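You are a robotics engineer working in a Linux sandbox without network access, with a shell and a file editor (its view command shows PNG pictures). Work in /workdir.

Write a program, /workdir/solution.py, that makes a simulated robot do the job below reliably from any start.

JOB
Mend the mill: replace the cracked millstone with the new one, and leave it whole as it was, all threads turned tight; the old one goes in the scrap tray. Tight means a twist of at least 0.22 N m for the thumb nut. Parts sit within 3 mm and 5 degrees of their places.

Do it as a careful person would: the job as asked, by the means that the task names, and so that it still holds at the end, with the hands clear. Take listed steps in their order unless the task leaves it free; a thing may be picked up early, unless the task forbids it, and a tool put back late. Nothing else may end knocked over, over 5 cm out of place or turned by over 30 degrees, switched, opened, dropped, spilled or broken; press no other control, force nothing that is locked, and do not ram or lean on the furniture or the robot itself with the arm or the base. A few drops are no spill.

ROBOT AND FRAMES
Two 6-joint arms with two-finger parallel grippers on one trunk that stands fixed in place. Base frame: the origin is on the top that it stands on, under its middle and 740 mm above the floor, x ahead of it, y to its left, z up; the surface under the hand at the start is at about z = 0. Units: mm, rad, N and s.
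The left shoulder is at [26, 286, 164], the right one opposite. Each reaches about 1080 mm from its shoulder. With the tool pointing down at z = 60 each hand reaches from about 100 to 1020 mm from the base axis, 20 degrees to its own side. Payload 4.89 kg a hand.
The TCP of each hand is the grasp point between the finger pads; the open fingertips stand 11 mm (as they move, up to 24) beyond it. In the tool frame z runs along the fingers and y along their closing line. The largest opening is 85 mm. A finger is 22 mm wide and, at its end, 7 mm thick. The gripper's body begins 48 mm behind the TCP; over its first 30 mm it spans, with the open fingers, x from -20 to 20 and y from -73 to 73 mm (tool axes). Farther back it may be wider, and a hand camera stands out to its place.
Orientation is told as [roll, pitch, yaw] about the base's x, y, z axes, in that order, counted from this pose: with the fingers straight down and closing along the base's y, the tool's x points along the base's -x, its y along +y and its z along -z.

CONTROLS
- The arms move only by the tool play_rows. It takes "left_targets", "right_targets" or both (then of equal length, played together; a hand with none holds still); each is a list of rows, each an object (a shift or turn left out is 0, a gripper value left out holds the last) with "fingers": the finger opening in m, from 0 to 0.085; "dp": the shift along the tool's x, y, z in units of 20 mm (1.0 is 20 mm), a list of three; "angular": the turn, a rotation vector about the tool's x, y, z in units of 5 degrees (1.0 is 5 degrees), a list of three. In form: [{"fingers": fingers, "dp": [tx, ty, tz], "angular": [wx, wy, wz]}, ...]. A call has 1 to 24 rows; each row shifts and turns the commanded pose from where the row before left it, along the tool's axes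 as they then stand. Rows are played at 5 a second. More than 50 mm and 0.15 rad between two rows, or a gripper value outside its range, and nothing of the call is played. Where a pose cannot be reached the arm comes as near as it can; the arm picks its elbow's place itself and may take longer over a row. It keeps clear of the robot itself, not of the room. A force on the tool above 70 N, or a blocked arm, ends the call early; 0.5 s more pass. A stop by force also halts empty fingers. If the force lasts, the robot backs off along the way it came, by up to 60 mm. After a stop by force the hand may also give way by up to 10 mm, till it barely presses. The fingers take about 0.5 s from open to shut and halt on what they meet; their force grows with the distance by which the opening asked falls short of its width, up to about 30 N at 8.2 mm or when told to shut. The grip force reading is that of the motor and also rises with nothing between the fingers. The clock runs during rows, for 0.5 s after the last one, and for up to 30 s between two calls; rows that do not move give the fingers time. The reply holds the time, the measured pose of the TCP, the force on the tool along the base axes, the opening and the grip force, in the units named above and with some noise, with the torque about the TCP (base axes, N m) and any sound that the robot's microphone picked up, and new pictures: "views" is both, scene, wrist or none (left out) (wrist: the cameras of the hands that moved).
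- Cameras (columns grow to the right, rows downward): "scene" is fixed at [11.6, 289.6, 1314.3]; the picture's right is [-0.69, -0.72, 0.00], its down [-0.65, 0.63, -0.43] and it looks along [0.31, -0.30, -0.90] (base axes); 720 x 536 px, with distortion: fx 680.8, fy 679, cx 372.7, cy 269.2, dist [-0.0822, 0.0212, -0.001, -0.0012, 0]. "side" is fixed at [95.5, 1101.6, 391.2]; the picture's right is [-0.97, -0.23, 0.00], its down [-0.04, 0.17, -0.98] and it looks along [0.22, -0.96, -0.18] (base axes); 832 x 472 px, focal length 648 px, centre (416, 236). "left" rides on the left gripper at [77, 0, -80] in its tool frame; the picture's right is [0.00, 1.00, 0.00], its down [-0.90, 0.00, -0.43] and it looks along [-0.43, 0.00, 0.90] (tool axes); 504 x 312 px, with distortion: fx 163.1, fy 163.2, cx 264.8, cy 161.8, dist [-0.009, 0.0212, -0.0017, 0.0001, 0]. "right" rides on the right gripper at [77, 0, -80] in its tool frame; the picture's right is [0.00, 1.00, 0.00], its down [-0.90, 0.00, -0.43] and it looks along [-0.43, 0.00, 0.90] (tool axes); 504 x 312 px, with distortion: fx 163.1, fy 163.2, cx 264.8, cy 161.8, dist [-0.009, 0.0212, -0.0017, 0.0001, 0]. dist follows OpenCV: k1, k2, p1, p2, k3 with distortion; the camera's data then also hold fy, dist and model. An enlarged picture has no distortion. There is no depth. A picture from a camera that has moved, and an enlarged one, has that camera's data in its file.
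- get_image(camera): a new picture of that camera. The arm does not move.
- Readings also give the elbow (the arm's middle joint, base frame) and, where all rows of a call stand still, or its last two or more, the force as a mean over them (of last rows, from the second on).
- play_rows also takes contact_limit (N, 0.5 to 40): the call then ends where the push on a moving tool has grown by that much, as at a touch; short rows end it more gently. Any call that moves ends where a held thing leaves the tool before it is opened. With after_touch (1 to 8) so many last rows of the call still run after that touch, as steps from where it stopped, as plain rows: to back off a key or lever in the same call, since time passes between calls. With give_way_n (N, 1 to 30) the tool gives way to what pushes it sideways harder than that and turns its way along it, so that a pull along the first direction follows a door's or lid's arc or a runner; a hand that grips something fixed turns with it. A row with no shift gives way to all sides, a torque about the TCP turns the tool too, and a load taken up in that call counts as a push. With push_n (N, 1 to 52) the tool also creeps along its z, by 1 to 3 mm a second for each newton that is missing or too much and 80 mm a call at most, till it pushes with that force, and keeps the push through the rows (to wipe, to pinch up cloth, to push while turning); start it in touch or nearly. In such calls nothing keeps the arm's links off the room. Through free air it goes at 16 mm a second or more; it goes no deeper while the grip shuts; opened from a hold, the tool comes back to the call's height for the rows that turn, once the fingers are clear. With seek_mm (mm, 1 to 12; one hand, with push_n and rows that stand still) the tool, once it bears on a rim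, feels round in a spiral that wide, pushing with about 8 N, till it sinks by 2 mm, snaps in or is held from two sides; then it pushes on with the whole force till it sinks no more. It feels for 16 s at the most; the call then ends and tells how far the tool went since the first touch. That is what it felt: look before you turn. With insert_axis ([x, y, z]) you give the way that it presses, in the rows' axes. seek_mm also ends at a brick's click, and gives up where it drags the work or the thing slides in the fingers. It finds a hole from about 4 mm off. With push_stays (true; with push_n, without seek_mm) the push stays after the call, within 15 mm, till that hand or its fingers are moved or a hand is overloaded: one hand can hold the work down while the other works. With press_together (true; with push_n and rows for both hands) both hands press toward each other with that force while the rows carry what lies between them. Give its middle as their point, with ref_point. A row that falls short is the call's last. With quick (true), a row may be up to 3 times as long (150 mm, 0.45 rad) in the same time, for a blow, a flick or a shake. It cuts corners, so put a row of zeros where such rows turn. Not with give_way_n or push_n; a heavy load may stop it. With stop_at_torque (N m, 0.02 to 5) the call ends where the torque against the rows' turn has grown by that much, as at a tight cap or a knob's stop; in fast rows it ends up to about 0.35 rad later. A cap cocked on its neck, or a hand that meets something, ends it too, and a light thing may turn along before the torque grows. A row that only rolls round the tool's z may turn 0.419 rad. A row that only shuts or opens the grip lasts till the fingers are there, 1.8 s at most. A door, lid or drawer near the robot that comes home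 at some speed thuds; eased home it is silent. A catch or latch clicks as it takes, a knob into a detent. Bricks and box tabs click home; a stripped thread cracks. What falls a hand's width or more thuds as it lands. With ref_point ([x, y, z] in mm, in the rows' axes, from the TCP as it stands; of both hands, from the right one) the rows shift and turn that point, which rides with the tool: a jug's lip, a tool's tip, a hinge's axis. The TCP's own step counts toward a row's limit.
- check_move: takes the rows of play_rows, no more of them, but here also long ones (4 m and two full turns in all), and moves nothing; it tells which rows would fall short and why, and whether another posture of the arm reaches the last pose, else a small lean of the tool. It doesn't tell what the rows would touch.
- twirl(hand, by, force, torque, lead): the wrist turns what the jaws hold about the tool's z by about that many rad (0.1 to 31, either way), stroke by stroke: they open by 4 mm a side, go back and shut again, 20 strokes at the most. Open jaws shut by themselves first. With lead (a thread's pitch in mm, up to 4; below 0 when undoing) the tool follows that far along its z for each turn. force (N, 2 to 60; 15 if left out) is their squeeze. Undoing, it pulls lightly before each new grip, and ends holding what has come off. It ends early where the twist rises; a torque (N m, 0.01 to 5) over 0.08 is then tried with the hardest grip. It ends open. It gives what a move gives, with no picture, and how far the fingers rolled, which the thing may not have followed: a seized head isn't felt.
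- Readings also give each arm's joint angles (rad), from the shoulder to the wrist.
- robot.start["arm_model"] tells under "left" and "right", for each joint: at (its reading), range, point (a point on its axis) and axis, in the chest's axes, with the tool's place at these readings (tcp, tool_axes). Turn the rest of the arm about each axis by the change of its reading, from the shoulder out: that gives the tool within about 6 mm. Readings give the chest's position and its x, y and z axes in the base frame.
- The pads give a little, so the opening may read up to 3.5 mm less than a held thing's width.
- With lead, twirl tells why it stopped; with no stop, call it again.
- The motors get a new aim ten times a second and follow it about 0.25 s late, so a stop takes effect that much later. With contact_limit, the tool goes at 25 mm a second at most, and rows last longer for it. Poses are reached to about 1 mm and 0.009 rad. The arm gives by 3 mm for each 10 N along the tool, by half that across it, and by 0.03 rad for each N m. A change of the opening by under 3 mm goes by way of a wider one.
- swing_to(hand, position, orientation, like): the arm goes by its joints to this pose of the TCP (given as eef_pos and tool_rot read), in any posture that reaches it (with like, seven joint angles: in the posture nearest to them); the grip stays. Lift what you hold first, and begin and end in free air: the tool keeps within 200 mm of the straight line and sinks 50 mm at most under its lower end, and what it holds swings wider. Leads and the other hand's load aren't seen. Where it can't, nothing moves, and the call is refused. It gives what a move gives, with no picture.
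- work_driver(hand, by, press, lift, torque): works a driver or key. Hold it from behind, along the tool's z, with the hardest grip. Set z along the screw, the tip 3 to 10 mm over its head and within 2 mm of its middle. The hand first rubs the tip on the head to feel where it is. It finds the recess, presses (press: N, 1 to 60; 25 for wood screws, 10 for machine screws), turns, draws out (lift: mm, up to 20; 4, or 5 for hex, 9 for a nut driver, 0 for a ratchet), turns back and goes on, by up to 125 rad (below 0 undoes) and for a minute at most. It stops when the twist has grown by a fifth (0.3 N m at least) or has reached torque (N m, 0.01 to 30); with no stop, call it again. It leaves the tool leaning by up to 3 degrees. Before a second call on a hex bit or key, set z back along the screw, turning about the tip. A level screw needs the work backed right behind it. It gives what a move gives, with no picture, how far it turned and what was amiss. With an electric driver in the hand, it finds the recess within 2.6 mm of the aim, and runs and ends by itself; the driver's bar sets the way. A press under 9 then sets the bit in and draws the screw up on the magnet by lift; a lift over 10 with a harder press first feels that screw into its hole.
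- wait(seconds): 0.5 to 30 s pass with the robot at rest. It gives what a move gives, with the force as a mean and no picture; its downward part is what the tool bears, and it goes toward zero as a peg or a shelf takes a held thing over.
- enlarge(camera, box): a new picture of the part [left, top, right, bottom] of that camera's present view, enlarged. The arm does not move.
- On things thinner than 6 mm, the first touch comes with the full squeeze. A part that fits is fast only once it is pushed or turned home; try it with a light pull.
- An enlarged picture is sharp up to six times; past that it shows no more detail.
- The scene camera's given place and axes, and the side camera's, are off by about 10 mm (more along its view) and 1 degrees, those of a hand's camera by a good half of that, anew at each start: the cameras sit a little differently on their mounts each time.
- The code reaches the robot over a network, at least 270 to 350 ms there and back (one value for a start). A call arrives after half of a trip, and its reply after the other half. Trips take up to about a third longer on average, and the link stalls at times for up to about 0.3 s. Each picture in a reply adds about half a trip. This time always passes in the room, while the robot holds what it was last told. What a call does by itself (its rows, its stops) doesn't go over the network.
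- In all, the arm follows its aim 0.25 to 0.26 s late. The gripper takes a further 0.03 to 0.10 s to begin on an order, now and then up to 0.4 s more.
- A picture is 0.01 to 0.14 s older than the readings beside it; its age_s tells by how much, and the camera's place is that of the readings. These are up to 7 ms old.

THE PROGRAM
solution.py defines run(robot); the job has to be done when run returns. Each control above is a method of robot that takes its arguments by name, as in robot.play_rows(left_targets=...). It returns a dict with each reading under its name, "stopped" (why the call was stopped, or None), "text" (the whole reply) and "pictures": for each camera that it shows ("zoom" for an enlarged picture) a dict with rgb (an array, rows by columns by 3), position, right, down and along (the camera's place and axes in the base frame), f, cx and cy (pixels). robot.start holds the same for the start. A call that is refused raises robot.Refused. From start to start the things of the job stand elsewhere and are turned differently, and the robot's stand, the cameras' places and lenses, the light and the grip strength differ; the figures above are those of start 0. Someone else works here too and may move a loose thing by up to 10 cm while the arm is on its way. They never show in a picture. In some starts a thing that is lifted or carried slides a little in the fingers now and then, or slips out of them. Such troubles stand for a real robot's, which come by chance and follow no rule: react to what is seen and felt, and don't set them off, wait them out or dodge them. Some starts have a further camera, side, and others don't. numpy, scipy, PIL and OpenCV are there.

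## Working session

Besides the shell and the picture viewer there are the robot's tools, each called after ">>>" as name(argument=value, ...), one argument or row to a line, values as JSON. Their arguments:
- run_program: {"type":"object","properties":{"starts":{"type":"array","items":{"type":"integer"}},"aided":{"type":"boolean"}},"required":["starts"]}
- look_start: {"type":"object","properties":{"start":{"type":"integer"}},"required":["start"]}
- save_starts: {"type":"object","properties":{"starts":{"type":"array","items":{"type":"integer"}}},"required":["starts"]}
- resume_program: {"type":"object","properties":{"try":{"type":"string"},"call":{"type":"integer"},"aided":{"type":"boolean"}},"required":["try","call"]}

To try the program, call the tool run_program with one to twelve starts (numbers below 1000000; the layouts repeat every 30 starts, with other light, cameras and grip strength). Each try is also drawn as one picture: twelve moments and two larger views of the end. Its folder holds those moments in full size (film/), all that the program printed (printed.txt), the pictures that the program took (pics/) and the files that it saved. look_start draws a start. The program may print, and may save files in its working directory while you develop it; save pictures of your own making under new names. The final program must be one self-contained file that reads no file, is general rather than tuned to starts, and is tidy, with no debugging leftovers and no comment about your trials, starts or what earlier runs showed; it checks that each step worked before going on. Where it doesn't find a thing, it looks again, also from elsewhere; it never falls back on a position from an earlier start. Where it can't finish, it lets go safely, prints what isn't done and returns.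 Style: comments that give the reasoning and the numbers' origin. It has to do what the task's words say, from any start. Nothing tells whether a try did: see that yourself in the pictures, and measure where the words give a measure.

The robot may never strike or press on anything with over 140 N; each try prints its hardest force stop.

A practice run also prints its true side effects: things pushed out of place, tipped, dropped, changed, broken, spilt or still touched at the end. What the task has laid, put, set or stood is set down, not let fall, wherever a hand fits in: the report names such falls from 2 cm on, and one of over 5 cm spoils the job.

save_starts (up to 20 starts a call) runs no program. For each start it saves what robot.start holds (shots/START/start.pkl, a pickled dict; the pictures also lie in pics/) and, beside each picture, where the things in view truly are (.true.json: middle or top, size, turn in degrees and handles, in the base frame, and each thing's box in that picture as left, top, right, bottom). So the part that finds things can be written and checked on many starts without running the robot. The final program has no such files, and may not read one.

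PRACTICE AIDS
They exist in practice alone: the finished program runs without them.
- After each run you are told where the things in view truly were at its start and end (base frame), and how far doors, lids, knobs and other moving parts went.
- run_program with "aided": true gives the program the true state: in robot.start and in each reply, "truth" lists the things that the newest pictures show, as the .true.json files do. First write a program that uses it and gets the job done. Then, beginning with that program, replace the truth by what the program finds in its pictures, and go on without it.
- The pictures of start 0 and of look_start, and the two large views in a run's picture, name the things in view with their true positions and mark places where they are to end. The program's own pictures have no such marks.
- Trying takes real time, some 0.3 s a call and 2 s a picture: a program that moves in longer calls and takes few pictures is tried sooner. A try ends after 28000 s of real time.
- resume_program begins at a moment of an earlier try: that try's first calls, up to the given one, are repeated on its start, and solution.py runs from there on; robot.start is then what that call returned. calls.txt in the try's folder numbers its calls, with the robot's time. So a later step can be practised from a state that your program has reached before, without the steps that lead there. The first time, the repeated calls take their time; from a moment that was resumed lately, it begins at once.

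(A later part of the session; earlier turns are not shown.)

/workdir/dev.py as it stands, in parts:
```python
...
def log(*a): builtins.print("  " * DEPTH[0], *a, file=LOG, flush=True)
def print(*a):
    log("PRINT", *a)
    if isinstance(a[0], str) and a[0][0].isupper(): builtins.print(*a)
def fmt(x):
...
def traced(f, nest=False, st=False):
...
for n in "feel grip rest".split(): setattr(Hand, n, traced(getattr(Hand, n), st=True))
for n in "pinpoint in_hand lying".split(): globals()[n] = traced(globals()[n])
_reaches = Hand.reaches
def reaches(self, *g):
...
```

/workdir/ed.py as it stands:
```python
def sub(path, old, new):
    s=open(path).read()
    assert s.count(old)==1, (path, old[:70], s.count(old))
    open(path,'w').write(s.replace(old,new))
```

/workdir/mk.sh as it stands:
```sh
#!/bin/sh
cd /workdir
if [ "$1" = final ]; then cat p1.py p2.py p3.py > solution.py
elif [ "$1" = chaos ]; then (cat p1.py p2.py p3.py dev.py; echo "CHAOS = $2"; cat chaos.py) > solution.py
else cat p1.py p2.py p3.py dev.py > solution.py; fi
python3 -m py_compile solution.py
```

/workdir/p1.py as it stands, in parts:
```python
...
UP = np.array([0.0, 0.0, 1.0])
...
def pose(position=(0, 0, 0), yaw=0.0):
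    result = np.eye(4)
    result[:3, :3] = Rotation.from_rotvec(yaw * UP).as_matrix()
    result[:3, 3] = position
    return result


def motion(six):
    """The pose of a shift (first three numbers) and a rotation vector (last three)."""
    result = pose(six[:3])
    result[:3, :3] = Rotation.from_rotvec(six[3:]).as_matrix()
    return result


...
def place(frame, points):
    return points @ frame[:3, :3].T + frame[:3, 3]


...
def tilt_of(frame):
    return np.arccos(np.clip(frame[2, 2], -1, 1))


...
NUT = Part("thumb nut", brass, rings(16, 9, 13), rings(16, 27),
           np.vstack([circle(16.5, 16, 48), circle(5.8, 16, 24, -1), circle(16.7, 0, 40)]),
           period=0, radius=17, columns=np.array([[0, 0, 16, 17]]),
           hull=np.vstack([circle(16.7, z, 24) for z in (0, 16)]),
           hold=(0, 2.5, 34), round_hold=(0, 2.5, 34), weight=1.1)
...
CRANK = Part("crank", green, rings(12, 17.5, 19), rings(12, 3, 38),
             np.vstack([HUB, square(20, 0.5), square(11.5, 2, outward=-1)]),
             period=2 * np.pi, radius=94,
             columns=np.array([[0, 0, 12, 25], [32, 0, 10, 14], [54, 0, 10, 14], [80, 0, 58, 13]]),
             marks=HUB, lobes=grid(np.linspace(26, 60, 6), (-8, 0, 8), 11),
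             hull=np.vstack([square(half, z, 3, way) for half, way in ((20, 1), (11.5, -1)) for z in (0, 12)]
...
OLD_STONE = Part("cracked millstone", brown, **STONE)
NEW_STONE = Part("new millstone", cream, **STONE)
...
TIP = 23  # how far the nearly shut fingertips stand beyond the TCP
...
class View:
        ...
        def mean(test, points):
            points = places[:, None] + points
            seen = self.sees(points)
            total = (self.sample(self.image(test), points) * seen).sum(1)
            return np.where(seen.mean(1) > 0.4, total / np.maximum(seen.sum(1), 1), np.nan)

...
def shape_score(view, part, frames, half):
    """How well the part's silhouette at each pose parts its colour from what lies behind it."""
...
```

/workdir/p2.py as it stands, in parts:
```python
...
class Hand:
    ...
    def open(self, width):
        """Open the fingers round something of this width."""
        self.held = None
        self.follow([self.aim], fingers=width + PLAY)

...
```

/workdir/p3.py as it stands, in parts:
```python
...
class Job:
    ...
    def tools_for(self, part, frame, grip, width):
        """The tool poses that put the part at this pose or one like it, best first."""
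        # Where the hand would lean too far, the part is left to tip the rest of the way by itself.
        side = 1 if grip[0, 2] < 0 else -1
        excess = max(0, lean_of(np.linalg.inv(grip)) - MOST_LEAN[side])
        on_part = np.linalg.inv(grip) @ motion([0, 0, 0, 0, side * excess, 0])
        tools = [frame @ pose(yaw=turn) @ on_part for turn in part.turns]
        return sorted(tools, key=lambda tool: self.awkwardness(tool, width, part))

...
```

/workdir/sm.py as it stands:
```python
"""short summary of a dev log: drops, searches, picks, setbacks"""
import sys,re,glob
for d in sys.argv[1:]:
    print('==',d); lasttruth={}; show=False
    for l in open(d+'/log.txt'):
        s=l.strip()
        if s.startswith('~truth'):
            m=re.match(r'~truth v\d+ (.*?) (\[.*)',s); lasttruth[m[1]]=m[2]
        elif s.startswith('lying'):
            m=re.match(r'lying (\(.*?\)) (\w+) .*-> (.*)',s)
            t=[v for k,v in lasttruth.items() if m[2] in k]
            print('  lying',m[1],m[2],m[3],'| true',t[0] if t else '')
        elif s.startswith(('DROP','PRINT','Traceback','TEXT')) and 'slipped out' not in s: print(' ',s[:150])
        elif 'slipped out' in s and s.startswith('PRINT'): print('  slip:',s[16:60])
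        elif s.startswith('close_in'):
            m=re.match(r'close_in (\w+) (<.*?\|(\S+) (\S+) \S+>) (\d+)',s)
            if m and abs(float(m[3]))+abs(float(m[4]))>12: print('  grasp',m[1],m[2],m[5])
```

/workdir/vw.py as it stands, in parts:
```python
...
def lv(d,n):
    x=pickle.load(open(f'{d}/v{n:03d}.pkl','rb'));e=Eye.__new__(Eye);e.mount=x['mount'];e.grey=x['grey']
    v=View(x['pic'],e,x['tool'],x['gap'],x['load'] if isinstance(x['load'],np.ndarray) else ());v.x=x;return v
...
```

```bash
cd /workdir && python3 - <<'EOF'
from ed import sub
sub('p3.py','''        on_part = np.linalg.inv(grip) @ motion([0, 0, 0, 0, side * excess, 0])
''','''        on_part = np.linalg.inv(grip) @ motion([0, 0, TIP, 0, side * excess, 0]) @ pose(-TIP * UP)
''')
sub('dev.py','''for n in "pinpoint in_hand lying".split(): globals()[n] = traced(globals()[n])
''','''for n in "pinpoint in_hand".split(): globals()[n] = traced(globals()[n])
_lying = lying
def lying(views, part, spot):
    f, found = _lying(views, part, spot)
    log("lying", fmt(views), fmt(part), spot, "->", fmt((f, found, float(np.mean([shape_score(v, part, f[None], 1.5) for v in views])))))
    return f, found
''')
EOF
./mk.sh chaos 'dict(n=3, p=0.7, d=(12,125), seed=0, parts=lambda: (CRANK,))' && echo ok
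```

```text
ok
```

>>> run_program(
  starts=[4,5,6,8],
  aided=true,
)

```text
start 4: the program ran to its end; ended at 722 s after 428 calls; force stops 0; side effects: none; picture: runs/021_start4/film.png
truly, at the start (base frame, mm): new millstone middle [215.0, 246.0, 25.0], turned -175.0 degrees; mill crank middle [321.0, 4.0, 113.0], turned -90.0 degrees; thumb nut middle [320.0, 40.0, 104.0], turned -90.0 degrees; cracked millstone middle [320.0, 40.0, 71.0], turned -90.0 degrees; scrap tray top [324.0, -225.0, 4.0], turned -66.0 degrees; press spindle middle [380.0, 365.0, 56.0], turned -90.0 degrees; leaflet middle [575.0, -37.0, 133.0], turned -88.0 degrees; spindle holder middle [380.0, 365.0, 18.0], turned -90.0 degrees; pressing block middle [380.0, 470.0, 18.0], turned -90.0 degrees; leaflet middle [594.0, 660.0, 133.0], turned -90.0 degrees; scrap tray middle [324.0, -225.0, 13.0], turned -66.0 degrees; wing nut middle [286.0, 385.0, 12.0], turned -50.0 degrees; wing nut middle [286.0, 470.0, 12.0], turned -90.0 degrees
truly, at the end (base frame, mm): new millstone middle [320.0, 40.0, 71.0], turned -180.0 degrees; mill crank middle [124.0, 65.0, 29.0], turned 162.0 degrees; thumb nut middle [335.0, 195.0, 8.0], turned 148.0 degrees; cracked millstone middle [328.0, -223.0, 29.0], turned -66.0 degrees; scrap tray top [325.0, -225.0, 4.0], turned -66.0 degrees
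Could not fit the crank: the crank slipped out of the fingers.
Could not fit the crank: the place for the crank is out of reach.
Could not fit the crank: the crank slipped out of the fingers.
Could not fit the crank: the crank lies where the fingers cannot take it.
Could not fit the crank: the crank slipped out of the fingers.
Could not fit the crank: the fingers met something over the crank.
Stopped: row 1 steps farther than a row can; nothing moved. Not done: fit the crank, screw the thumb nut tight, check the mill.

start 5: the program ran to its end; ended at 587 s after 337 calls; force stops 0; side effects: none; picture: runs/021_start5/film.png
truly, at the start (base frame, mm): new millstone middle [238.0, 88.0, 25.0], turned -31.0 degrees; mill crank middle [321.0, -96.0, 113.0], turned -90.0 degrees; thumb nut middle [321.0, -60.0, 104.0], turned -90.0 degrees; cracked millstone middle [321.0, -60.0, 71.0], turned -90.0 degrees; scrap tray top [259.0, -290.0, 4.0], turned -82.0 degrees; leaflet middle [546.0, -122.0, 133.0], turned -89.0 degrees; press spindle middle [380.0, 265.0, 56.0], turned -90.0 degrees; spindle holder middle [380.0, 265.0, 18.0], turned -90.0 degrees
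truly, at the end (base frame, mm): new millstone middle [320.0, -60.0, 71.0], turned 0.0 degrees; mill crank middle [213.0, -173.0, 10.0], turned -32.0 degrees; thumb nut middle [354.0, 96.0, 8.0], turned 158.0 degrees; cracked millstone middle [259.0, -292.0, 29.0], turned -81.0 degrees; scrap tray top [259.0, -291.0, 4.0], turned -82.0 degrees; scrap tray middle [259.0, -291.0, 13.0], turned -82.0 degrees; leaflet middle [546.0, -122.0, 133.0], turned -89.0 degrees
Could not take off the crank: the crank slipped out of the fingers.
Could not fit the crank: the crank slipped out of the fingers.
Could not fit the crank: the crank lies where the fingers cannot take it.
Could not fit the crank: the crank lies where the fingers cannot take it.
Could not fit the crank: the crank lies where the fingers cannot take it.
Could not fit the crank: the crank lies where the fingers cannot take it.
Could not fit the crank: the crank lies where the fingers cannot take it.
Could not fit the crank: the crank lies where the fingers cannot take it.
Could not fit the crank: the crank lies where the fingers cannot take it.
Stopped: eight tries failed. Not done: fit the crank, screw the thumb nut tight, check the mill.

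start 6: the program ran to its end; ended at 1164 s after 671 calls; force stops 0; side effects: none; picture: runs/021_start6/film.png
truly, at the start (base frame, mm): new millstone middle [61.0, 163.0, 25.0], turned -132.0 degrees; mill crank middle [271.0, 4.0, 113.0], turned -90.0 degrees; thumb nut middle [270.0, 40.0, 104.0], turned -90.0 degrees; cracked millstone middle [270.0, 40.0, 71.0], turned -90.0 degrees; scrap tray top [369.0, -196.0, 4.0], turned -68.0 degrees; leaflet middle [546.0, 139.0, 133.0], turned -90.0 degrees; press spindle middle [330.0, 365.0, 56.0], turned -90.0 degrees; scrap tray middle [369.0, -196.0, 13.0], turned -68.0 degrees; spindle holder middle [330.0, 365.0, 18.0], turned -90.0 degrees; pressing block middle [330.0, 470.0, 18.0], turned -90.0 degrees; wing nut middle [236.0, 385.0, 12.0], turned -50.0 degrees
truly, at the end (base frame, mm): new millstone middle [271.0, 40.0, 71.0], turned -89.0 degrees; mill crank middle [271.0, 4.0, 113.0], turned -90.0 degrees; thumb nut middle [270.0, 40.0, 104.0], turned 120.0 degrees; cracked millstone middle [392.0, -238.0, 29.0], turned -55.0 degrees; scrap tray top [390.0, -238.0, 4.0], turned -55.0 degrees; leaflet middle [546.0, 139.0, 133.0], turned -90.0 degrees; press spindle middle [330.0, 365.0, 56.0], turned -90.0 degrees; scrap tray middle [390.0, -238.0, 13.0], turned -55.0 degrees; spindle holder middle [330.0, 365.0, 18.0], turned -90.0 degrees
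Could not take off the crank: the crank slipped out of the fingers.
Could not take off the crank: the fingers met something over the crank.
Could not take off the crank: the fingers met something over the crank.
Could not take off the crank: the fingers met something over the crank.
Could not take off the crank: the fingers met something over the crank.
Could not take off the crank: the fingers met something over the crank.
Could not take off the crank: the fingers shut to 0 mm, which is not the crank.
Could not fit the crank: the crank slipped out of the fingers.
Could not fit the crank: the crank slipped out of the fingers.
Could not fit the crank: the fingers shut to 0 mm, which is not the crank.
Could not fit the crank: the fingers shut to 0 mm, which is not the crank.
The thumb nut is tight at 0.53 N m.
The mill is mended.

start 8: the program ran to its end; ended at 697 s after 424 calls; force stops 0; side effects: none; picture: runs/021_start8/film.png
truly, at the start (base frame, mm): new millstone middle [375.0, 190.0, 25.0], turned 95.0 degrees; mill crank middle [321.0, -46.0, 113.0], turned -90.0 degrees; thumb nut middle [320.0, -10.0, 104.0], turned -90.0 degrees; cracked millstone middle [320.0, -10.0, 71.0], turned -90.0 degrees; scrap tray top [280.0, -245.0, 4.0], turned -101.0 degrees; leaflet middle [572.0, 10.0, 133.0], turned -98.0 degrees; press spindle middle [380.0, 315.0, 56.0], turned -90.0 degrees; spindle holder middle [380.0, 315.0, 18.0], turned -90.0 degrees; scrap tray middle [280.0, -245.0, 13.0], turned -101.0 degrees
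truly, at the end (base frame, mm): new millstone middle [321.0, -10.0, 71.0], turned 90.0 degrees; mill crank middle [278.0, 121.0, 29.0], turned 164.0 degrees; thumb nut middle [165.0, -10.0, 8.0], turned 150.0 degrees; cracked millstone middle [281.0, -246.0, 29.0], turned -101.0 degrees; scrap tray top [280.0, -245.0, 4.0], turned -101.0 degrees; press spindle middle [380.0, 315.0, 56.0], turned -90.0 degrees; leaflet middle [572.0, 10.0, 133.0], turned -98.0 degrees; spindle holder middle [380.0, 315.0, 18.0], turned -90.0 degrees; wing nut middle [286.0, 335.0, 12.0], turned -50.0 degrees; wing nut middle [286.0, 420.0, 12.0], turned -90.0 degrees; pressing block middle [380.0, 420.0, 18.0], turned -90.0 degrees; cross beam middle [196.0, 400.0, 14.0], turned -87.0 degrees
Could not fit the crank: the crank slipped out of the fingers.
Could not fit the crank: the fingers shut to 0 mm, which is not the crank.
Could not fit the crank: the fingers shut to 0 mm, which is not the crank.
Could not fit the crank: the fingers shut to 0 mm, which is not the crank.
Could not fit the crank: the fingers shut to 0 mm, which is not the crank.
Could not fit the crank: the fingers shut to 0 mm, which is not the crank.
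Could not fit the crank: the fingers shut to 0 mm, which is not the crank.
Could not fit the crank: the crank lies where the fingers cannot take it.
Stopped: eight tries failed. Not done: fit the crank, screw the thumb nut tight, check the mill.
```

```bash
cd /workdir && python3 sm.py runs/021_start4 runs/021_start5 runs/021_start6 runs/021_start8 | cut -c1-150
```

```text
== runs/021_start4
  DROP crank <303.1 40.3 122.0|y-90 t0> d=17
  slip: fit the crank: the crank slipped out of the 
  lying (v22 v23 v24) crank (<217.6 -182.8 7.4|y-121 t86> 0.44 0.75) | true [179.0, -195.0, 18.0] 60.0 91 [-10.0, 45.0]
  lying (v25 v26 v27) crank (<186.3 -240.0 23.4|y61 t91> 0.68 0.83) | true [179.0, -195.0, 18.0] 60.0 91 [-10.0, 45.0]
  PRINT Could not fit the crank: the place for the crank is out of reach.
  slip: fit the crank: the crank slipped out of the 
  lying (v30 v31 v32) crank (<468.4 60.6 42.9|y-149 t65> 0.38 0.17) | true [167.0, -183.0, 18.0] 60.0 91 [-10.0, 45.0]
  lying (v33 v34 v35) crank (<174.9 -228.1 23.0|y61 t91> 0.65 0.90) | true [167.0, -183.0, 18.0] 60.0 91 [-10.0, 45.0]
  lying (v38 v39 v40) crank (<163.5 59.3 13.8|0.3 0.7 -6.0> 0.82 0.95) | true [128.0, 63.0, 29.0] 174.0 0 [0.0, 58.0]
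  PRINT Could not fit the crank: the crank lies where the fingers cannot take it.
  lying (v43 v44 v45) crank (<163.7 59.2 0.5|y174 t1> 0.80 0.97) | true [128.0, 63.0, 29.0] 174.0 0 [0.0, 58.0]
  DROP crank <296.7 43.0 122.0|y-50 t0> d=24
  slip: fit the crank: the crank slipped out of the 
  lying (v48 v49 v50) crank (<129.3 -87.1 21.1|y-8 t92> 0.59 0.79) | true [151.0, -119.0, 18.0] -7.0 91 [-10.0, 45.0]
  PRINT Could not fit the crank: the fingers met something over the crank.
  lying (v53 v54 v55) crank (<121.0 -87.3 21.7|y-7 t91> 0.68 1.06) | true [154.0, -120.0, 18.0] -5.0 91 [-10.0, 45.0]
  lying (v58 v59 v60) crank (<163.1 30.6 24.9|y-176 t91> 0.72 1.01) | true [125.0, 56.0, 18.0] -175.0 91 [-10.0, 45.0]
  lying (v63 v64 v65) crank (<158.1 55.2 2.7|y163 t5> 0.82 0.97) | true [124.0, 65.0, 29.0] 162.0 0 [0.0, 58.0]
  PRINT Stopped: row 1 steps farther than a row can; nothing moved. Not done: fit the crank, screw the thumb nut tight, check the mill.
== runs/021_start5
  DROP crank <204.2 -60.0 82.7|y-90 t2> d=116
  slip: take off the crank: the crank slipped out of
  lying (v12 v13 v14) crank (<167.7 -52.0 22.6|y-122 t91> 0.70 1.02) | true [125.0, -67.0, 18.0] -121.0 91 [-10.0, 45.0]
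  lying (v25 v26 v27) crank (<159.7 -108.6 -0.3|y-96 t1> 0.88 1.08) | true [156.0, -144.0, 29.0] -96.0 0 [0.0, 58.0]
  DROP crank <288.4 -69.2 122.0|y-91 t0> d=33
  slip: fit the crank: the crank slipped out of the 
  lying (v30 v31 v32) crank (<174.8 -148.8 18.7|1.5 27.8 148.1> 0.75 0.95) | true [213.0, -173.0, 10.0] -32.0 153 [-41.0, 61.0]
  PRINT Could not fit the crank: the crank lies where the fingers cannot take it.
  lying (v35 v36 v37) crank (<174.7 -148.8 19.3|0.3 29.3 147.3> 0.80 0.92) | true [213.0, -173.0, 10.0] -32.0 153 [-41.0, 61.0]
  PRINT Could not fit the crank: the crank lies where the fingers cannot take it.
  lying (v40 v41 v42) crank (<174.6 -148.8 19.0|0.8 28.8 148.2> 0.79 0.93) | true [213.0, -173.0, 10.0] -32.0 153 [-41.0, 61.0]
  PRINT Could not fit the crank: the crank lies where the fingers cannot take it.
  lying (v45 v46 v47) crank (<174.5 -148.7 19.3|1.6 28.7 148.3> 0.73 0.94) | true [213.0, -173.0, 10.0] -32.0 153 [-41.0, 61.0]
  PRINT Could not fit the crank: the crank lies where the fingers cannot take it.
  lying (v50 v51 v52) crank (<174.7 -148.5 18.6|0.7 29.3 147.6> 0.80 0.93) | true [213.0, -173.0, 10.0] -32.0 153 [-41.0, 61.0]
  PRINT Could not fit the crank: the crank lies where the fingers cannot take it.
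  lying (v55 v56 v57) crank (<174.8 -148.6 18.3|1.0 28.8 147.9> 0.80 0.93) | true [213.0, -173.0, 10.0] -32.0 153 [-41.0, 61.0]
  PRINT Could not fit the crank: the crank lies where the fingers cannot take it.
  lying (v60 v61 v62) crank (<174.7 -148.5 18.9|1.2 28.1 148.1> 0.78 0.95) | true [213.0, -173.0, 10.0] -32.0 153 [-41.0, 61.0]
  PRINT Could not fit the crank: the crank lies where the fingers cannot take it.
  PRINT Stopped: eight tries failed. Not done: fit the crank, screw the thumb nut tight, check the mill.
== runs/021_start6
  DROP crank <262.3 20.5 122.0|y-90 t7> d=21
  slip: take off the crank: the crank slipped out of
  lying (v12 v13 v14) crank (<223.2 -213.5 39.5|y93 t88> 0.51 0.95) | true [251.0, -186.0, 18.0] 95.0 91 [-10.0, 45.0]
  grasp crank <260.5 -131.1 24.7|-23.8 15.2 -3.8> 24
  PRINT Could not take off the crank: the fingers met something over the crank.
  lying (v17 v18 v19) crank (<222.7 -208.3 50.4|y92 t86> 0.58 0.89) | true [251.0, -186.0, 18.0] 95.0 91 [-10.0, 45.0]
  grasp crank <260.4 -133.3 22.6|-23.5 12.8 -2.5> 24
  PRINT Could not take off the crank: the fingers met something over the crank.
  lying (v22 v23 v24) crank (<225.3 -223.5 30.0|y93 t86> 0.58 0.90) | true [251.0, -186.0, 18.0] 95.0 91 [-10.0, 45.0]
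  grasp crank <261.1 -137.7 24.3|23.5 -12.8 177.1> 24
  PRINT Could not take off the crank: the fingers met something over the crank.
  lying (v27 v28 v29) crank (<221.8 -201.5 51.9|y91 t85> 0.56 0.88) | true [251.0, -186.0, 18.0] 95.0 91 [-10.0, 45.0]
  grasp crank <254.4 -131.1 17.8|22.9 3.7 -175.6> 24
  PRINT Could not take off the crank: the fingers met something over the crank.
  lying (v32 v33 v34) crank (<236.3 -221.7 21.3|y95 t89> 0.64 0.93) | true [251.0, -185.0, 18.0] 95.0 91 [-10.0, 45.0]
  grasp crank <182.4 -140.5 26.8|-27.2 -31.6 20.7> 24
  PRINT Could not take off the crank: the fingers met something over the crank.
  lying (v37 v38 v39) crank (<220.4 -157.6 5.7|y-85 t87> 0.62 0.91) | true [251.0, -185.0, 18.0] 95.0 91 [-10.0, 45.0]
  grasp crank <268.6 -232.3 56.2|-23.6 -14.1 -166.1> 24
  PRINT Could not take off the crank: the fingers shut to 0 mm, which is not the crank.
  lying (v42 v43 v44) crank (<226.8 -223.8 21.9|y94 t85> 0.63 0.96) | true [251.0, -185.0, 18.0] 95.0 91 [-10.0, 45.0]
  grasp crank <265.4 -140.9 31.9|0.0 30.3 5.0> 24
  lying (v56 v57 v58) crank (<223.6 -114.6 -0.3|y-87 t1> 0.80 0.98) | true [225.0, -151.0, 29.0] -87.0 0 [0.0, 58.0]
  DROP crank <246.6 -37.5 82.0|y-88 t0> d=81
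  slip: fit the crank: the crank slipped out of the 
  lying (v61 v62 v63) crank (<236.6 -31.5 37.3|y-72 t31> 0.79 1.02) | true [241.0, -76.0, 49.0] -71.0 30 [-4.0, 101.0]
  grasp crank <231.2 -42.5 57.9|21.0 22.9 -71.8> 40
  DROP crank <256.9 9.2 118.7|y-83 t13> d=34
  slip: fit the crank: the crank slipped out of the 
  lying (v66 v67 v68) crank (<194.7 -148.6 5.5|y-177 t90> 0.51 0.80) | true [164.0, -168.0, 18.0] 4.0 91 [-10.0, 45.0]
  PRINT Could not fit the crank: the fingers shut to 0 mm, which is not the crank.
  lying (v71 v72 v73) crank (<126.3 -141.5 21.3|y2 t91> 0.67 1.03) | true [164.0, -168.0, 18.0] 4.0 91 [-10.0, 45.0]
  lying (v76 v77 v78) crank (<242.1 -111.2 23.2|y-84 t92> 0.60 0.90) | true [218.0, -152.0, 18.0] -82.0 91 [-10.0, 45.0]
  PRINT Could not fit the crank: the fingers shut to 0 mm, which is not the crank.
  lying (v81 v82 v83) crank (<240.5 -112.6 21.6|y-81 t90> 0.68 1.03) | true [218.0, -152.0, 18.0] -80.0 91 [-10.0, 45.0]
  grasp crank <205.7 -191.7 30.4|-27.4 -32.3 24.1> 24
  lying (v86 v87 v88) crank (<179.6 -116.7 -1.4|y-92 t2> 0.83 0.92) | true [178.0, -153.0, 29.0] -92.0 0 [0.0, 58.0]
  PRINT The thumb nut is tight at 0.53 N m.
  PRINT The mill is mended.
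== runs/021_start8
  DROP crank <224.2 -61.1 68.1|y-91 t0> d=109
  slip: fit the crank: the crank slipped out of the 
  lying (v22 v23 v24) crank (<162.7 -74.2 19.2|y-24 t65> 0.73 0.99) | true [189.0, -104.0, 16.0] -25.0 115 [-19.0, 52.0]
  PRINT Could not fit the crank: the fingers shut to 0 mm, which is not the crank.
  lying (v27 v28 v29) crank (<171.2 -78.4 21.3|y-24 t65> 0.59 0.73) | true [189.0, -104.0, 16.0] -25.0 115 [-19.0, 52.0]
  PRINT Could not fit the crank: the fingers shut to 0 mm, which is not the crank.
  lying (v32 v33 v34) crank (<162.9 -74.5 19.2|y-24 t65> 0.72 0.98) | true [189.0, -104.0, 16.0] -25.0 115 [-19.0, 52.0]
  grasp crank <244.3 -68.7 60.2|-22.7 24.1 48.9> 24
  PRINT Could not fit the crank: the fingers shut to 0 mm, which is not the crank.
  lying (v37 v38 v39) crank (<162.9 -74.1 18.7|y-24 t65> 0.75 0.98) | true [189.0, -104.0, 16.0] -25.0 115 [-19.0, 52.0]
  grasp crank <242.0 -71.2 61.2|-20.8 7.8 55.7> 24
  PRINT Could not fit the crank: the fingers shut to 0 mm, which is not the crank.
  lying (v42 v43 v44) crank (<224.6 -104.1 37.7|y155 t75> 0.42 0.60) | true [189.0, -104.0, 16.0] -25.0 115 [-19.0, 52.0]
  lying (v45 v46 v47) crank (<162.7 -74.3 19.1|y-24 t65> 0.75 0.99) | true [189.0, -104.0, 16.0] -25.0 115 [-19.0, 52.0]
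  PRINT Could not fit the crank: the fingers shut to 0 mm, which is not the crank.
  lying (v50 v51 v52) crank (<228.8 -93.0 39.4|-75.0 -9.3 -27.4> 0.39 0.65) | true [189.0, -104.0, 16.0] -25.0 115 [-19.0, 52.0]
  lying (v53 v54 v55) crank (<162.5 -74.2 19.6|y-24 t65> 0.76 0.99) | true [189.0, -104.0, 16.0] -25.0 115 [-19.0, 52.0]
  PRINT Could not fit the crank: the fingers shut to 0 mm, which is not the crank.
  lying (v58 v59 v60) crank (<167.1 -64.0 22.9|64.6 6.2 154.3> 0.75 1.14) | true [189.0, -104.0, 16.0] -25.0 115 [-19.0, 52.0]
  grasp crank <229.5 -135.9 29.1|-23.1 26.3 -113.2> 24
  lying (v63 v64 v65) crank (<312.4 110.8 11.2|0.0 0.8 -15.7> 0.86 0.82) | true [278.0, 121.0, 29.0] 164.0 0 [0.0, 58.0]
  PRINT Could not fit the crank: the crank lies where the fingers cannot take it.
  PRINT Stopped: eight tries failed. Not done: fit the crank, screw the thumb nut tight, check the mill.
```

```bash
cd /workdir && grep -n -A14 "lying (v25" runs/021_start4/log.txt | cut -c1-190; grep -n -B1 -A8 "Could not fit the crank: the place" runs/021_start4/log.txt | cut -c1-190; grep -n -A14 "lying (v63" runs/021_start4/log.txt | cut -c1-190; grep -n "~truth.*tray" runs/021_start6/log.txt; grep -A12 "^ *tighten" runs/021_start6/log.txt | cut -c1-120
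```

```text
113:     lying (v25 v26 v27) crank [ 203.64 -195.3    13.8 ] -> (<186.3 -240.0 23.4|y61 t91> 0.68 0.83)
114-   pick crank <186.3 -240.0 23.4|y61 t91>  [t329 <203.7 -194.8 193.9|0.2 -0.3 89.9> F[ 1. -0. -0.] g85.1]
115-     close_in crank <193.7 -153.3 28.0|0.0 -2.1 -29.0> 24 9  [t339 <193.2 -152.8 129.8|0.1 -2.0 -29.3> F[-1.  1.  0.] g85.1]
116-       feel -78.45  -> False t345 <193.3 -153.3 49.2|0.2 -2.0 -29.2> F[-0.  1.  0.] g38.9
117-       feel 22 along=[ 0.03 -0.02 -1.  ] -> False t348 <193.4 -153.2 27.7|0.2 -2.0 -29.2> F[-1.  0. -1.] g38.9
118-     grip crank 24  -> None t350 <193.3 -153.2 27.8|0.2 -2.0 -29.2> F[-0. -0.  0.] g23.7
119-   unreachable <154.3 -38.6 48.4|0.0 54.4 172.8>
120-   unreachable <154.3 11.4 48.4|0.0 54.4 172.8>
121-   unreachable <154.3 -88.6 48.4|0.0 54.4 172.8>
122-   unreachable <159.3 61.4 48.4|0.0 54.4 172.8>
123-   free_spot crank  -> <170.0 -60.0 0.0|y-90 t0> 
124-   set_down <170.0 -60.0 0.0|y-90 t0>  [t350 <193.3 -153.2 27.8|0.2 -2.0 -29.2> F[-0. -0.  0.] g23.7]
125-     unreachable <159.3 -138.6 48.4|0.0 54.4 172.8>
126-     !! set_down Setback('the place for the crank is out of reach') t350 <193.3 -153.2 27.8|0.2 -2.0 -29.2> F[-0. -0.  0.] g23.7
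127-   !! fit_crank Setback('the place for the crank is out of reach') t350 <193.3 -153.2 27.8|0.2 -2.0 -29.2> F[-0. -0.  0.] g23.7
127-   !! fit_crank Setback('the place for the crank is out of reach') t350 <193.3 -153.2 27.8|0.2 -2.0 -29.2> F[-0. -0.  0.] g23.7
128: PRINT Could not fit the crank: the place for the crank is out of reach.
129- recover the place for the crank is out of reach  [t350 <193.3 -153.2 27.8|0.2 -2.0 -29.2> F[-0. -0.  0.] g23.7]
130- fit_crank   [t350 <193.3 -153.2 27.8|0.2 -2.0 -29.2> F[-0. -0.  0.] g23.7]
131-   unreachable <154.3 16.4 48.4|0.0 54.4 172.8>
132-   unreachable <159.3 66.4 48.4|0.0 54.4 172.8>
133-   free_spot crank  -> <165.0 40.0 0.0|y-180 t0> 
134-   set_down <165.0 40.0 0.0|y-180 t0>  [t350 <193.3 -153.2 27.8|0.2 -2.0 -29.2> F[-0. -0.  0.] g23.7]
135-     !! set_down Slip('the crank slipped out of the fingers') t356 <181.1 -128.4 100.4|0.0 4.7 -15.8> F[-0.  1.  0.] g0.0
136-   !! fit_crank Slip('the crank slipped out of the fingers') t356 <181.1 -128.4 100.4|0.0 4.7 -15.8> F[-0.  1.  0.] g0.0
223:     lying (v63 v64 v65) crank [156.27  56.03  12.  ] -> (<158.1 55.2 2.7|y163 t5> 0.82 0.97)
224-   pick crank <158.1 55.2 2.7|y163 t5>  [t703 <155.5 53.1 266.6|-0.1 0.0 90.0> F[ 0. -0.  1.] g84.9]
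225-     close_in crank <159.1 53.4 26.6|-3.5 -3.6 162.7> 40 5  [t713 <158.2 50.7 178.6|-3.3 -3.6 162.6> F[0. 0. 0.] g84.9]
226-       feel -59.17  -> False t717 <159.6 50.7 120.1|-3.4 -3.5 162.6> F[-0. -1.  1.] g55.2
227-       !! close_in Refused('row 1 steps farther than a row can; nothing moved') t718 <159.6 50.6 120.1|-3.4 -3.5 162.6> F[ 0.  0. -0.] g55.2
228-     !! pick Refused('row 1 steps farther than a row can; nothing moved') t718 <159.6 50.6 120.1|-3.4 -3.5 162.6> F[ 0.  0. -0.] g55.2
229-   !! fit_crank Refused('row 1 steps farther than a row can; nothing moved') t718 <159.6 50.6 120.1|-3.4 -3.5 162.6> F[ 0.  0. -0.] g55.2
230- PRINT Stopped: row 1 steps farther than a row can; nothing moved. Not done: fit the crank, screw the thumb nut tight, check the mill.
231- END t721 <159.7 49.4 373.2|-3.4 -3.5 162.6> F[-0.  0.  1.] g55.2 <320.4 40.1 0.0|y-90 t0>
7:     ~truth v0 scrap tray [369.0, -196.0, 13.0] -68.0 0 [0.0, 25.0]
64:     ~truth v10 scrap tray [390.0, -238.0, 13.0] -55.0 0 [0.0, 25.0]
   tighten   [t1155 <270.5 40.2 120.7|-0.4 -0.1 -39.2> F[-2. -2.  3.] g32.9]
     roll -0.07 False q 1.61 Tz 0.4
     roll -0.07 False q 1.67 Tz 0.53
   ~truth v99 mill crank [271.0, 4.0, 113.0] -90.0 1 [83.0, 143.0]
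   ~truth v99 thumb nut [270.0, 40.0, 104.0] 120.0 0 [96.0, 112.0]
   nut_height 96  -> 96.15 
   PRINT The thumb nut is tight at 0.53 N m.
 inspect   [t1159 <270.6 40.0 120.6|-0.3 0.0 -45.9> F[-0. -0. -0.] g49.3]
   crank_turn (v100) [270.59  40.16]  -> -1.58 
 PRINT The mill is mended.
 END t1164 <270.9 39.5 300.1|-0.2 0.0 -46.4> F[ 0. -1. -0.] g49.3 <270.6 40.2 0.0|y-90 t0>
```

```bash
cd /workdir && cat vw.py; python3 vw.py runs/021_start6 12 13 14 71 72 73
```

```text
import sys,re,glob,pickle,numpy as np,cv2,mont
exec(open('p1.py').read())
PARTS={p.name:p for p in (NUT,CRANK,OLD_STONE,NEW_STONE,TRAY)}
np.set_printoptions(precision=2,suppress=True,linewidth=200)
def lv(d,n):
    x=pickle.load(open(f'{d}/v{n:03d}.pkl','rb'));e=Eye.__new__(Eye);e.mount=x['mount'];e.grey=x['grey']
    v=View(x['pic'],e,x['tool'],x['gap'],x['load'] if isinstance(x['load'],np.ndarray) else ());v.x=x;return v
def draw(v,outline=None,T=None,label=''):
    im=v.x['pic']['rgb'][...,::-1].copy()
    if T is not None:
        P=place(T,outline[:,:3])
        for q,s in zip(v.project(P),v.sees(P)): cv2.circle(im,tuple(int(round(a)) for a in q*4),5,(255,0,255) if s else (255,255,0),-1,cv2.LINE_AA,2)
    cv2.putText(im,label,(4,22),0,.8,(0,255,255),2);return im
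if __name__=='__main__':
    ims=[]
    for a in sys.argv[1:]:
        if not a[0].isdigit(): d=a;continue
        ims.append(draw(lv(d,int(a)),label=a))
    mont.mont(ims,min(4,len(ims)),'v/a.png')
```

View /workdir/v/a.png

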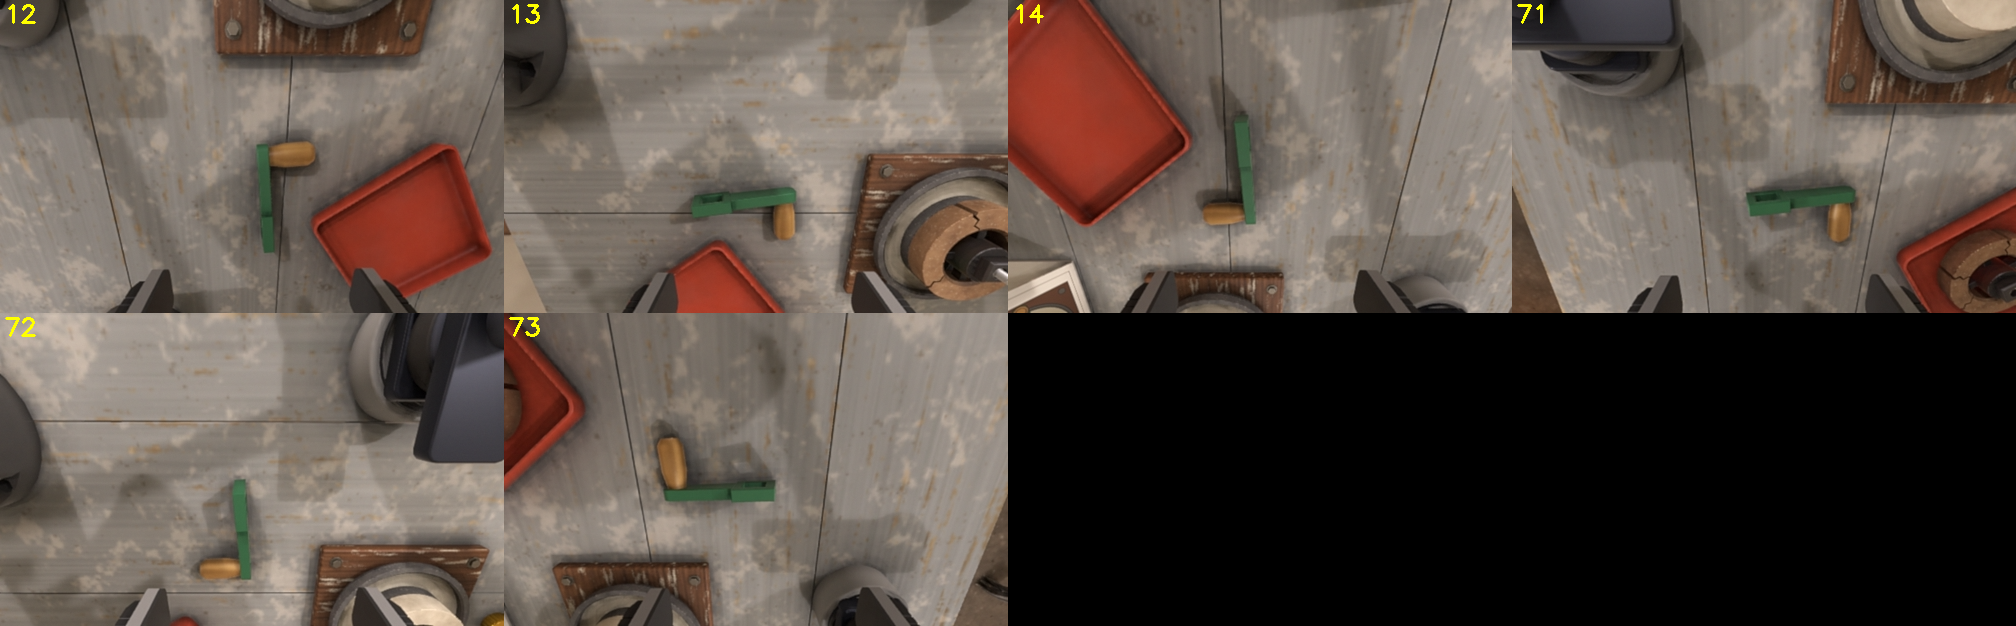

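```bash
cd /workdir && sed -n 195,223p runs/021_start4/log.txt | cut -c1-170; sed -n 52,66p runs/021_start6/log.txt | cut -c1-170
```

```text
     unreachable <194.8 -138.1 27.2|0.0 -19.0 83.3>
     unreachable <194.8 -138.1 27.2|0.0 19.0 -96.7>
     unreachable <194.3 -142.7 27.0|0.0 -36.2 83.3>
     unreachable <194.3 -142.7 27.0|0.0 36.2 -96.7>
     unreachable <193.9 -145.3 24.5|0.0 53.4 -96.7>
     close_in crank <195.5 -131.9 25.2|0.0 1.8 -96.7> 24 9  [t588 <196.3 -134.2 126.4|0.2 1.8 -96.9> F[-0. -0.  0.] g85.1]
       feel -79.51  -> False t594 <194.7 -133.3 46.1|0.2 1.9 -96.9> F[-0.  1.  0.] g38.8
       feel 22 along=[ 0.    0.03 -1.  ] -> False t598 <196.1 -130.8 25.0|-0.2 1.9 -96.4> F[ 0.  0. -0.] g38.8
     grip crank 24  -> None t601 <196.1 -131.1 25.3|-0.2 1.9 -96.4> F[-0.  0.  0.] g23.8
   free_spot crank  -> <165.0 40.0 0.0|y-180 t0> 
   set_down <165.0 40.0 0.0|y-180 t0>  [t601 <196.1 -131.1 25.3|-0.2 1.9 -96.4> F[-0.  0.  0.] g23.8]
     put_down_here   [t610 <85.3 33.8 121.2|0.0 -37.4 98.2> F[ 0.  0. -2.] g23.8]
       feel -104.06 step=3 limit=7.70 -> False t617 <85.4 32.4 48.3|-0.1 -37.4 98.1> F[-1.  0. -1.] g23.8
   locate crank  [t619 <87.9 17.7 67.4|0.0 -37.4 98.1> F[-0. -0.  0.] g38.9]
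     ~truth v56 mill crank [125.0, 56.0, 18.0] -175.0 91 [-10.0, 45.0]
     lying (v58 v59 v60) crank [151.39  20.4   24.  ] -> (<163.1 30.6 24.9|y-176 t91> 0.72 1.01)
   pick crank <163.1 30.6 24.9|y-176 t91>  [t640 <149.9 18.9 226.1|-0.2 -0.1 90.1> F[-0.  0.  0.] g85.2]
     close_in crank <81.6 60.5 27.8|0.0 -2.4 -85.9> 24 9  [t653 <81.1 59.3 158.3|0.1 -2.2 -86.1> F[ 1. -1.  1.] g85.2]
       feel -80.09  -> False t658 <80.8 59.9 80.1|0.1 -2.1 -86.1> F[ 0.  1. -0.] g38.9
       feel 22 along=[ 0.   -0.04 -1.  ] -> False t664 <81.2 59.9 27.1|0.0 -2.6 -86.1> F[ 0. -0. -1.] g38.9
     grip crank 24  -> None t667 <81.2 59.9 27.4|-0.2 -2.7 -86.1> F[-0.  1.  0.] g23.7
   unreachable <86.6 29.1 48.4|-0.0 54.4 -81.6>
   free_spot crank  -> <165.0 90.0 0.0|y-180 t0> 
   set_down <165.0 90.0 0.0|y-180 t0>  [t667 <81.2 59.9 27.4|-0.2 -2.7 -86.1> F[-0.  1.  0.] g23.7]
     put_down_here   [t671 <85.0 77.2 147.3|-0.2 54.7 -81.9> F[ 1. -0. -1.] g23.7]
       feel -123.69 step=3 limit=7.70 -> False t679 <85.6 77.6 64.8|-0.3 54.6 -82.1> F[-0. -0. -2.] g23.7
   locate crank  [t682 <88.8 56.7 79.1|-0.3 54.6 -82.1> F[-0. -0. -0.] g38.6]
     ~truth v61 mill crank [124.0, 65.0, 29.0] 162.0 0 [0.0, 58.0]
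     lying (v63 v64 v65) crank [156.27  56.03  12.  ] -> (<158.1 55.2 2.7|y163 t5> 0.82 0.97)
     feel 41.02 limit=13.70 -> False t183 <270.0 35.7 151.4|0.2 8.1 -90.0> F[-0.  0. -1.] g39.9
   free_spot crank  -> <210.0 -115.0 0.0|y-90 t0> 
   set_down <210.0 -115.0 0.0|y-90 t0>  [t183 <270.0 35.7 151.4|0.2 8.1 -90.0> F[-0.  0. -1.] g39.9]
     DROP crank <262.3 20.5 122.0|y-90 t7> d=21
     !! set_down Slip('the crank slipped out of the fingers') t185 <248.0 -21.1 129.2|0.2 5.3 -90.0> F[-1.  0. -0.] g70.6
   !! take_off_crank Slip('the crank slipped out of the fingers') t185 <248.0 -21.1 129.2|0.2 5.3 -90.0> F[-1.  0. -0.] g70.6
 PRINT Could not take off the crank: the crank slipped out of the fingers.
 recover the crank slipped out of the fingers  [t185 <248.0 -21.1 129.2|0.2 5.3 -90.0> F[-1.  0. -0.] g70.6]
 take_off_crank   [t188 <247.7 -21.8 192.9|0.2 5.2 -90.0> F[ 1. -1. -1.] g70.6]
   locate crank  [t188 <247.7 -21.8 192.9|0.2 5.2 -90.0> F[ 1. -1. -1.] g70.6]
     ~truth v10 mill crank [251.0, -186.0, 18.0] 95.0 91 [-10.0, 45.0]
     ~truth v10 thumb nut [298.0, 196.0, 8.0] 141.0 0 [0.0, 16.0]
     ~truth v10 scrap tray [390.0, -238.0, 13.0] -55.0 0 [0.0, 25.0]
     lying (v12 v13 v14) crank [ 214.  -175.1   36. ] -> (<223.2 -213.5 39.5|y93 t88> 0.51 0.95)
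   pick crank <223.2 -213.5 39.5|y93 t88>  [t208 <215.3 -175.0 194.0|-0.2 0.0 90.6> F[-0. -0. -0.] g85.4]
```

```bash
cd /workdir && cat > t8.py <<'EOF'
"""offline test of lying() on all logged cases"""
from vw import *
import time, multiprocessing as mp
def cases(dirs):
    out=[]
    for d in dirs:
        for l in open(d+'/log.txt'):
            m=re.match(r'\s*lying \((.*?)\) (\w+) \[(.*?)\]',l)
            if m: out.append((d,[int(x[1:]) for x in m[1].split()],m[2],np.array(m[3].split(),float)))
    return out
P={'crank':CRANK,'nut':NUT,'new':NEW_STONE,'cracked':OLD_STONE}
def one(c):
    d,ns,pn,spot=c; part=P[pn]
    V=[lv(d,n) for n in ns]
    tr=[x for v in V for x in v.x['truth'] if part.name in x['name']]
    t=time.time(); T,f=lying(V,part,spot); dt=time.time()-t
    sh=np.mean([shape_score(v,part,T[None],1.5) for v in V])
    c={'crank':(36,0,29),'nut':(0,0,8)}.get(pn,(0,0,25))
    if not tr: return (2,'%s %s %s notruth f%.2f s%.2f'%(d[5:],ns[0],pn,f,sh))
    tr=tr[0]; e=place(T,np.array(c))-tr['centre']; et=np.degrees(tilt_of(T))-tr['tilt']
    if pn=='nut': et=min(et,180-np.degrees(tilt_of(T))-tr['tilt'],key=abs)
    far=np.linalg.norm(spot[:2]-tr['centre'][:2])>90
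    bad=np.linalg.norm(e)>5 or abs(et)>7
    return (2 if far else int(bad),'%s v%d %s tilt %d: err %s dtilt %.0f f%.2f s%.2f %.1fs %s'%(d[5:],ns[0],pn,tr['tilt'],e.round(1),et,f,sh,dt,'FAR' if far else 'BAD' if bad else ''))
if __name__=='__main__':
    C=cases(sys.argv[2:])
    with mp.Pool(2) as p: R=p.map(one,C,1)
    for k,s in R:
        if k or sys.argv[1]=='all': print(s)
    g=[s for k,s in R if k==0]
    print('good',len(g),'bad',sum(k==1 for k,s in R),'min f',min(re.search(r' f(\S+)',s)[1] for s in g),'min s',min(re.search(r' s(\S+) ',s[12:])[1] for s in g))
EOF
export OMP_NUM_THREADS=1 OPENBLAS_NUM_THREADS=1; time python3 t8.py bad runs/018_start* runs/021_start*
```

```text
018_start8 v22 crank tilt 93: err [-33.9   1.9  38.8] dtilt 8 f0.42 s0.50 5.2s BAD
018_start8 v25 crank tilt 93: err [ 92.2 124.1  57.5] dtilt 14 f0.42 s0.17 5.6s FAR
018_start8 v28 crank tilt 93: err [ 93.7 113.8  30.5] dtilt 24 f0.46 s0.32 5.3s FAR
018_start8 v31 crank tilt 93: err [159.4 369.   -0.8] dtilt -17 f0.52 s0.24 5.6s FAR
021_start4 v30 crank tilt 91: err [301.9 216.7  62.5] dtilt -26 f0.38 s0.17 6.0s FAR
021_start4 v38 crank tilt 0: err [ -0.6   0.3 -43.9] dtilt 179 f0.82 s0.95 5.4s BAD
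021_start4 v48 crank tilt 91: err [ 8.8 -1.7 -5.4] dtilt 1 f0.59 s0.79 7.1s BAD
021_start4 v63 crank tilt 0: err [  0.    1.8 -41.8] dtilt 176 f0.84 s0.95 5.0s BAD
021_start5 v45 crank tilt 153: err [-19.5  11.3  41.4] dtilt -123 f0.78 s0.91 4.9s BAD
021_start6 v12 crank tilt 91: err [-0.4  7.2  8. ] dtilt -3 f0.51 s0.95 4.7s BAD
021_start6 v17 crank tilt 91: err [-46.6  -5.5  -2.4] dtilt 0 f0.55 s0.79 4.6s BAD
021_start6 v22 crank tilt 91: err [0.6 5.6 2.3] dtilt -5 f0.61 s0.92 5.0s BAD
021_start6 v27 crank tilt 91: err [-0.2  0.2  5.3] dtilt -1 f0.55 s0.94 4.5s BAD
021_start6 v32 crank tilt 91: err [-48.6  15.2  27.5] dtilt 3 f0.54 s0.90 4.9s BAD
021_start6 v37 crank tilt 91: err [-0.8 12.2 12.7] dtilt -5 f0.62 s0.87 4.8s BAD
021_start6 v42 crank tilt 91: err [-48.7  12.1  25. ] dtilt 4 f0.52 s0.87 4.8s BAD
021_start6 v66 crank tilt 91: err [-5.  46.7 -1.8] dtilt -1 f0.51 s0.80 4.8s BAD
021_start6 v76 crank tilt 91: err [ 0.4 -5.  -5.2] dtilt 1 f0.68 s0.91 5.1s BAD
021_start8 v22 crank tilt 115: err [15.9 39.7 19.2] dtilt -50 f0.73 s0.99 4.7s BAD
021_start8 v27 crank tilt 115: err [15.6 39.6 19.8] dtilt -50 f0.75 s0.98 5.0s BAD
021_start8 v32 crank tilt 115: err [16.2 39.4 19.1] dtilt -50 f0.72 s0.98 5.2s BAD
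021_start8 v37 crank tilt 115: err [16.  39.8 19. ] dtilt -50 f0.75 s0.98 5.6s BAD
021_start8 v42 crank tilt 115: err [24.7 36.  20.1] dtilt -50 f0.59 s0.73 5.9s BAD
021_start8 v45 crank tilt 115: err [15.8 39.7 19.2] dtilt -50 f0.75 s0.99 5.0s BAD
021_start8 v50 crank tilt 115: err [16.  39.7 19.4] dtilt -50 f0.72 s0.98 5.0s BAD
021_start8 v53 crank tilt 115: err [15.7 39.8 19.8] dtilt -50 f0.77 s0.99 4.9s BAD
021_start8 v63 crank tilt 0: err [ -0.7  -0.3 -46. ] dtilt 179 f0.86 s0.83 4.8s BAD
good 42 bad 23 min f 0.44 min s 0.73
real	2m58.523s
user	5m39.733s
sys	0m1.577s
```

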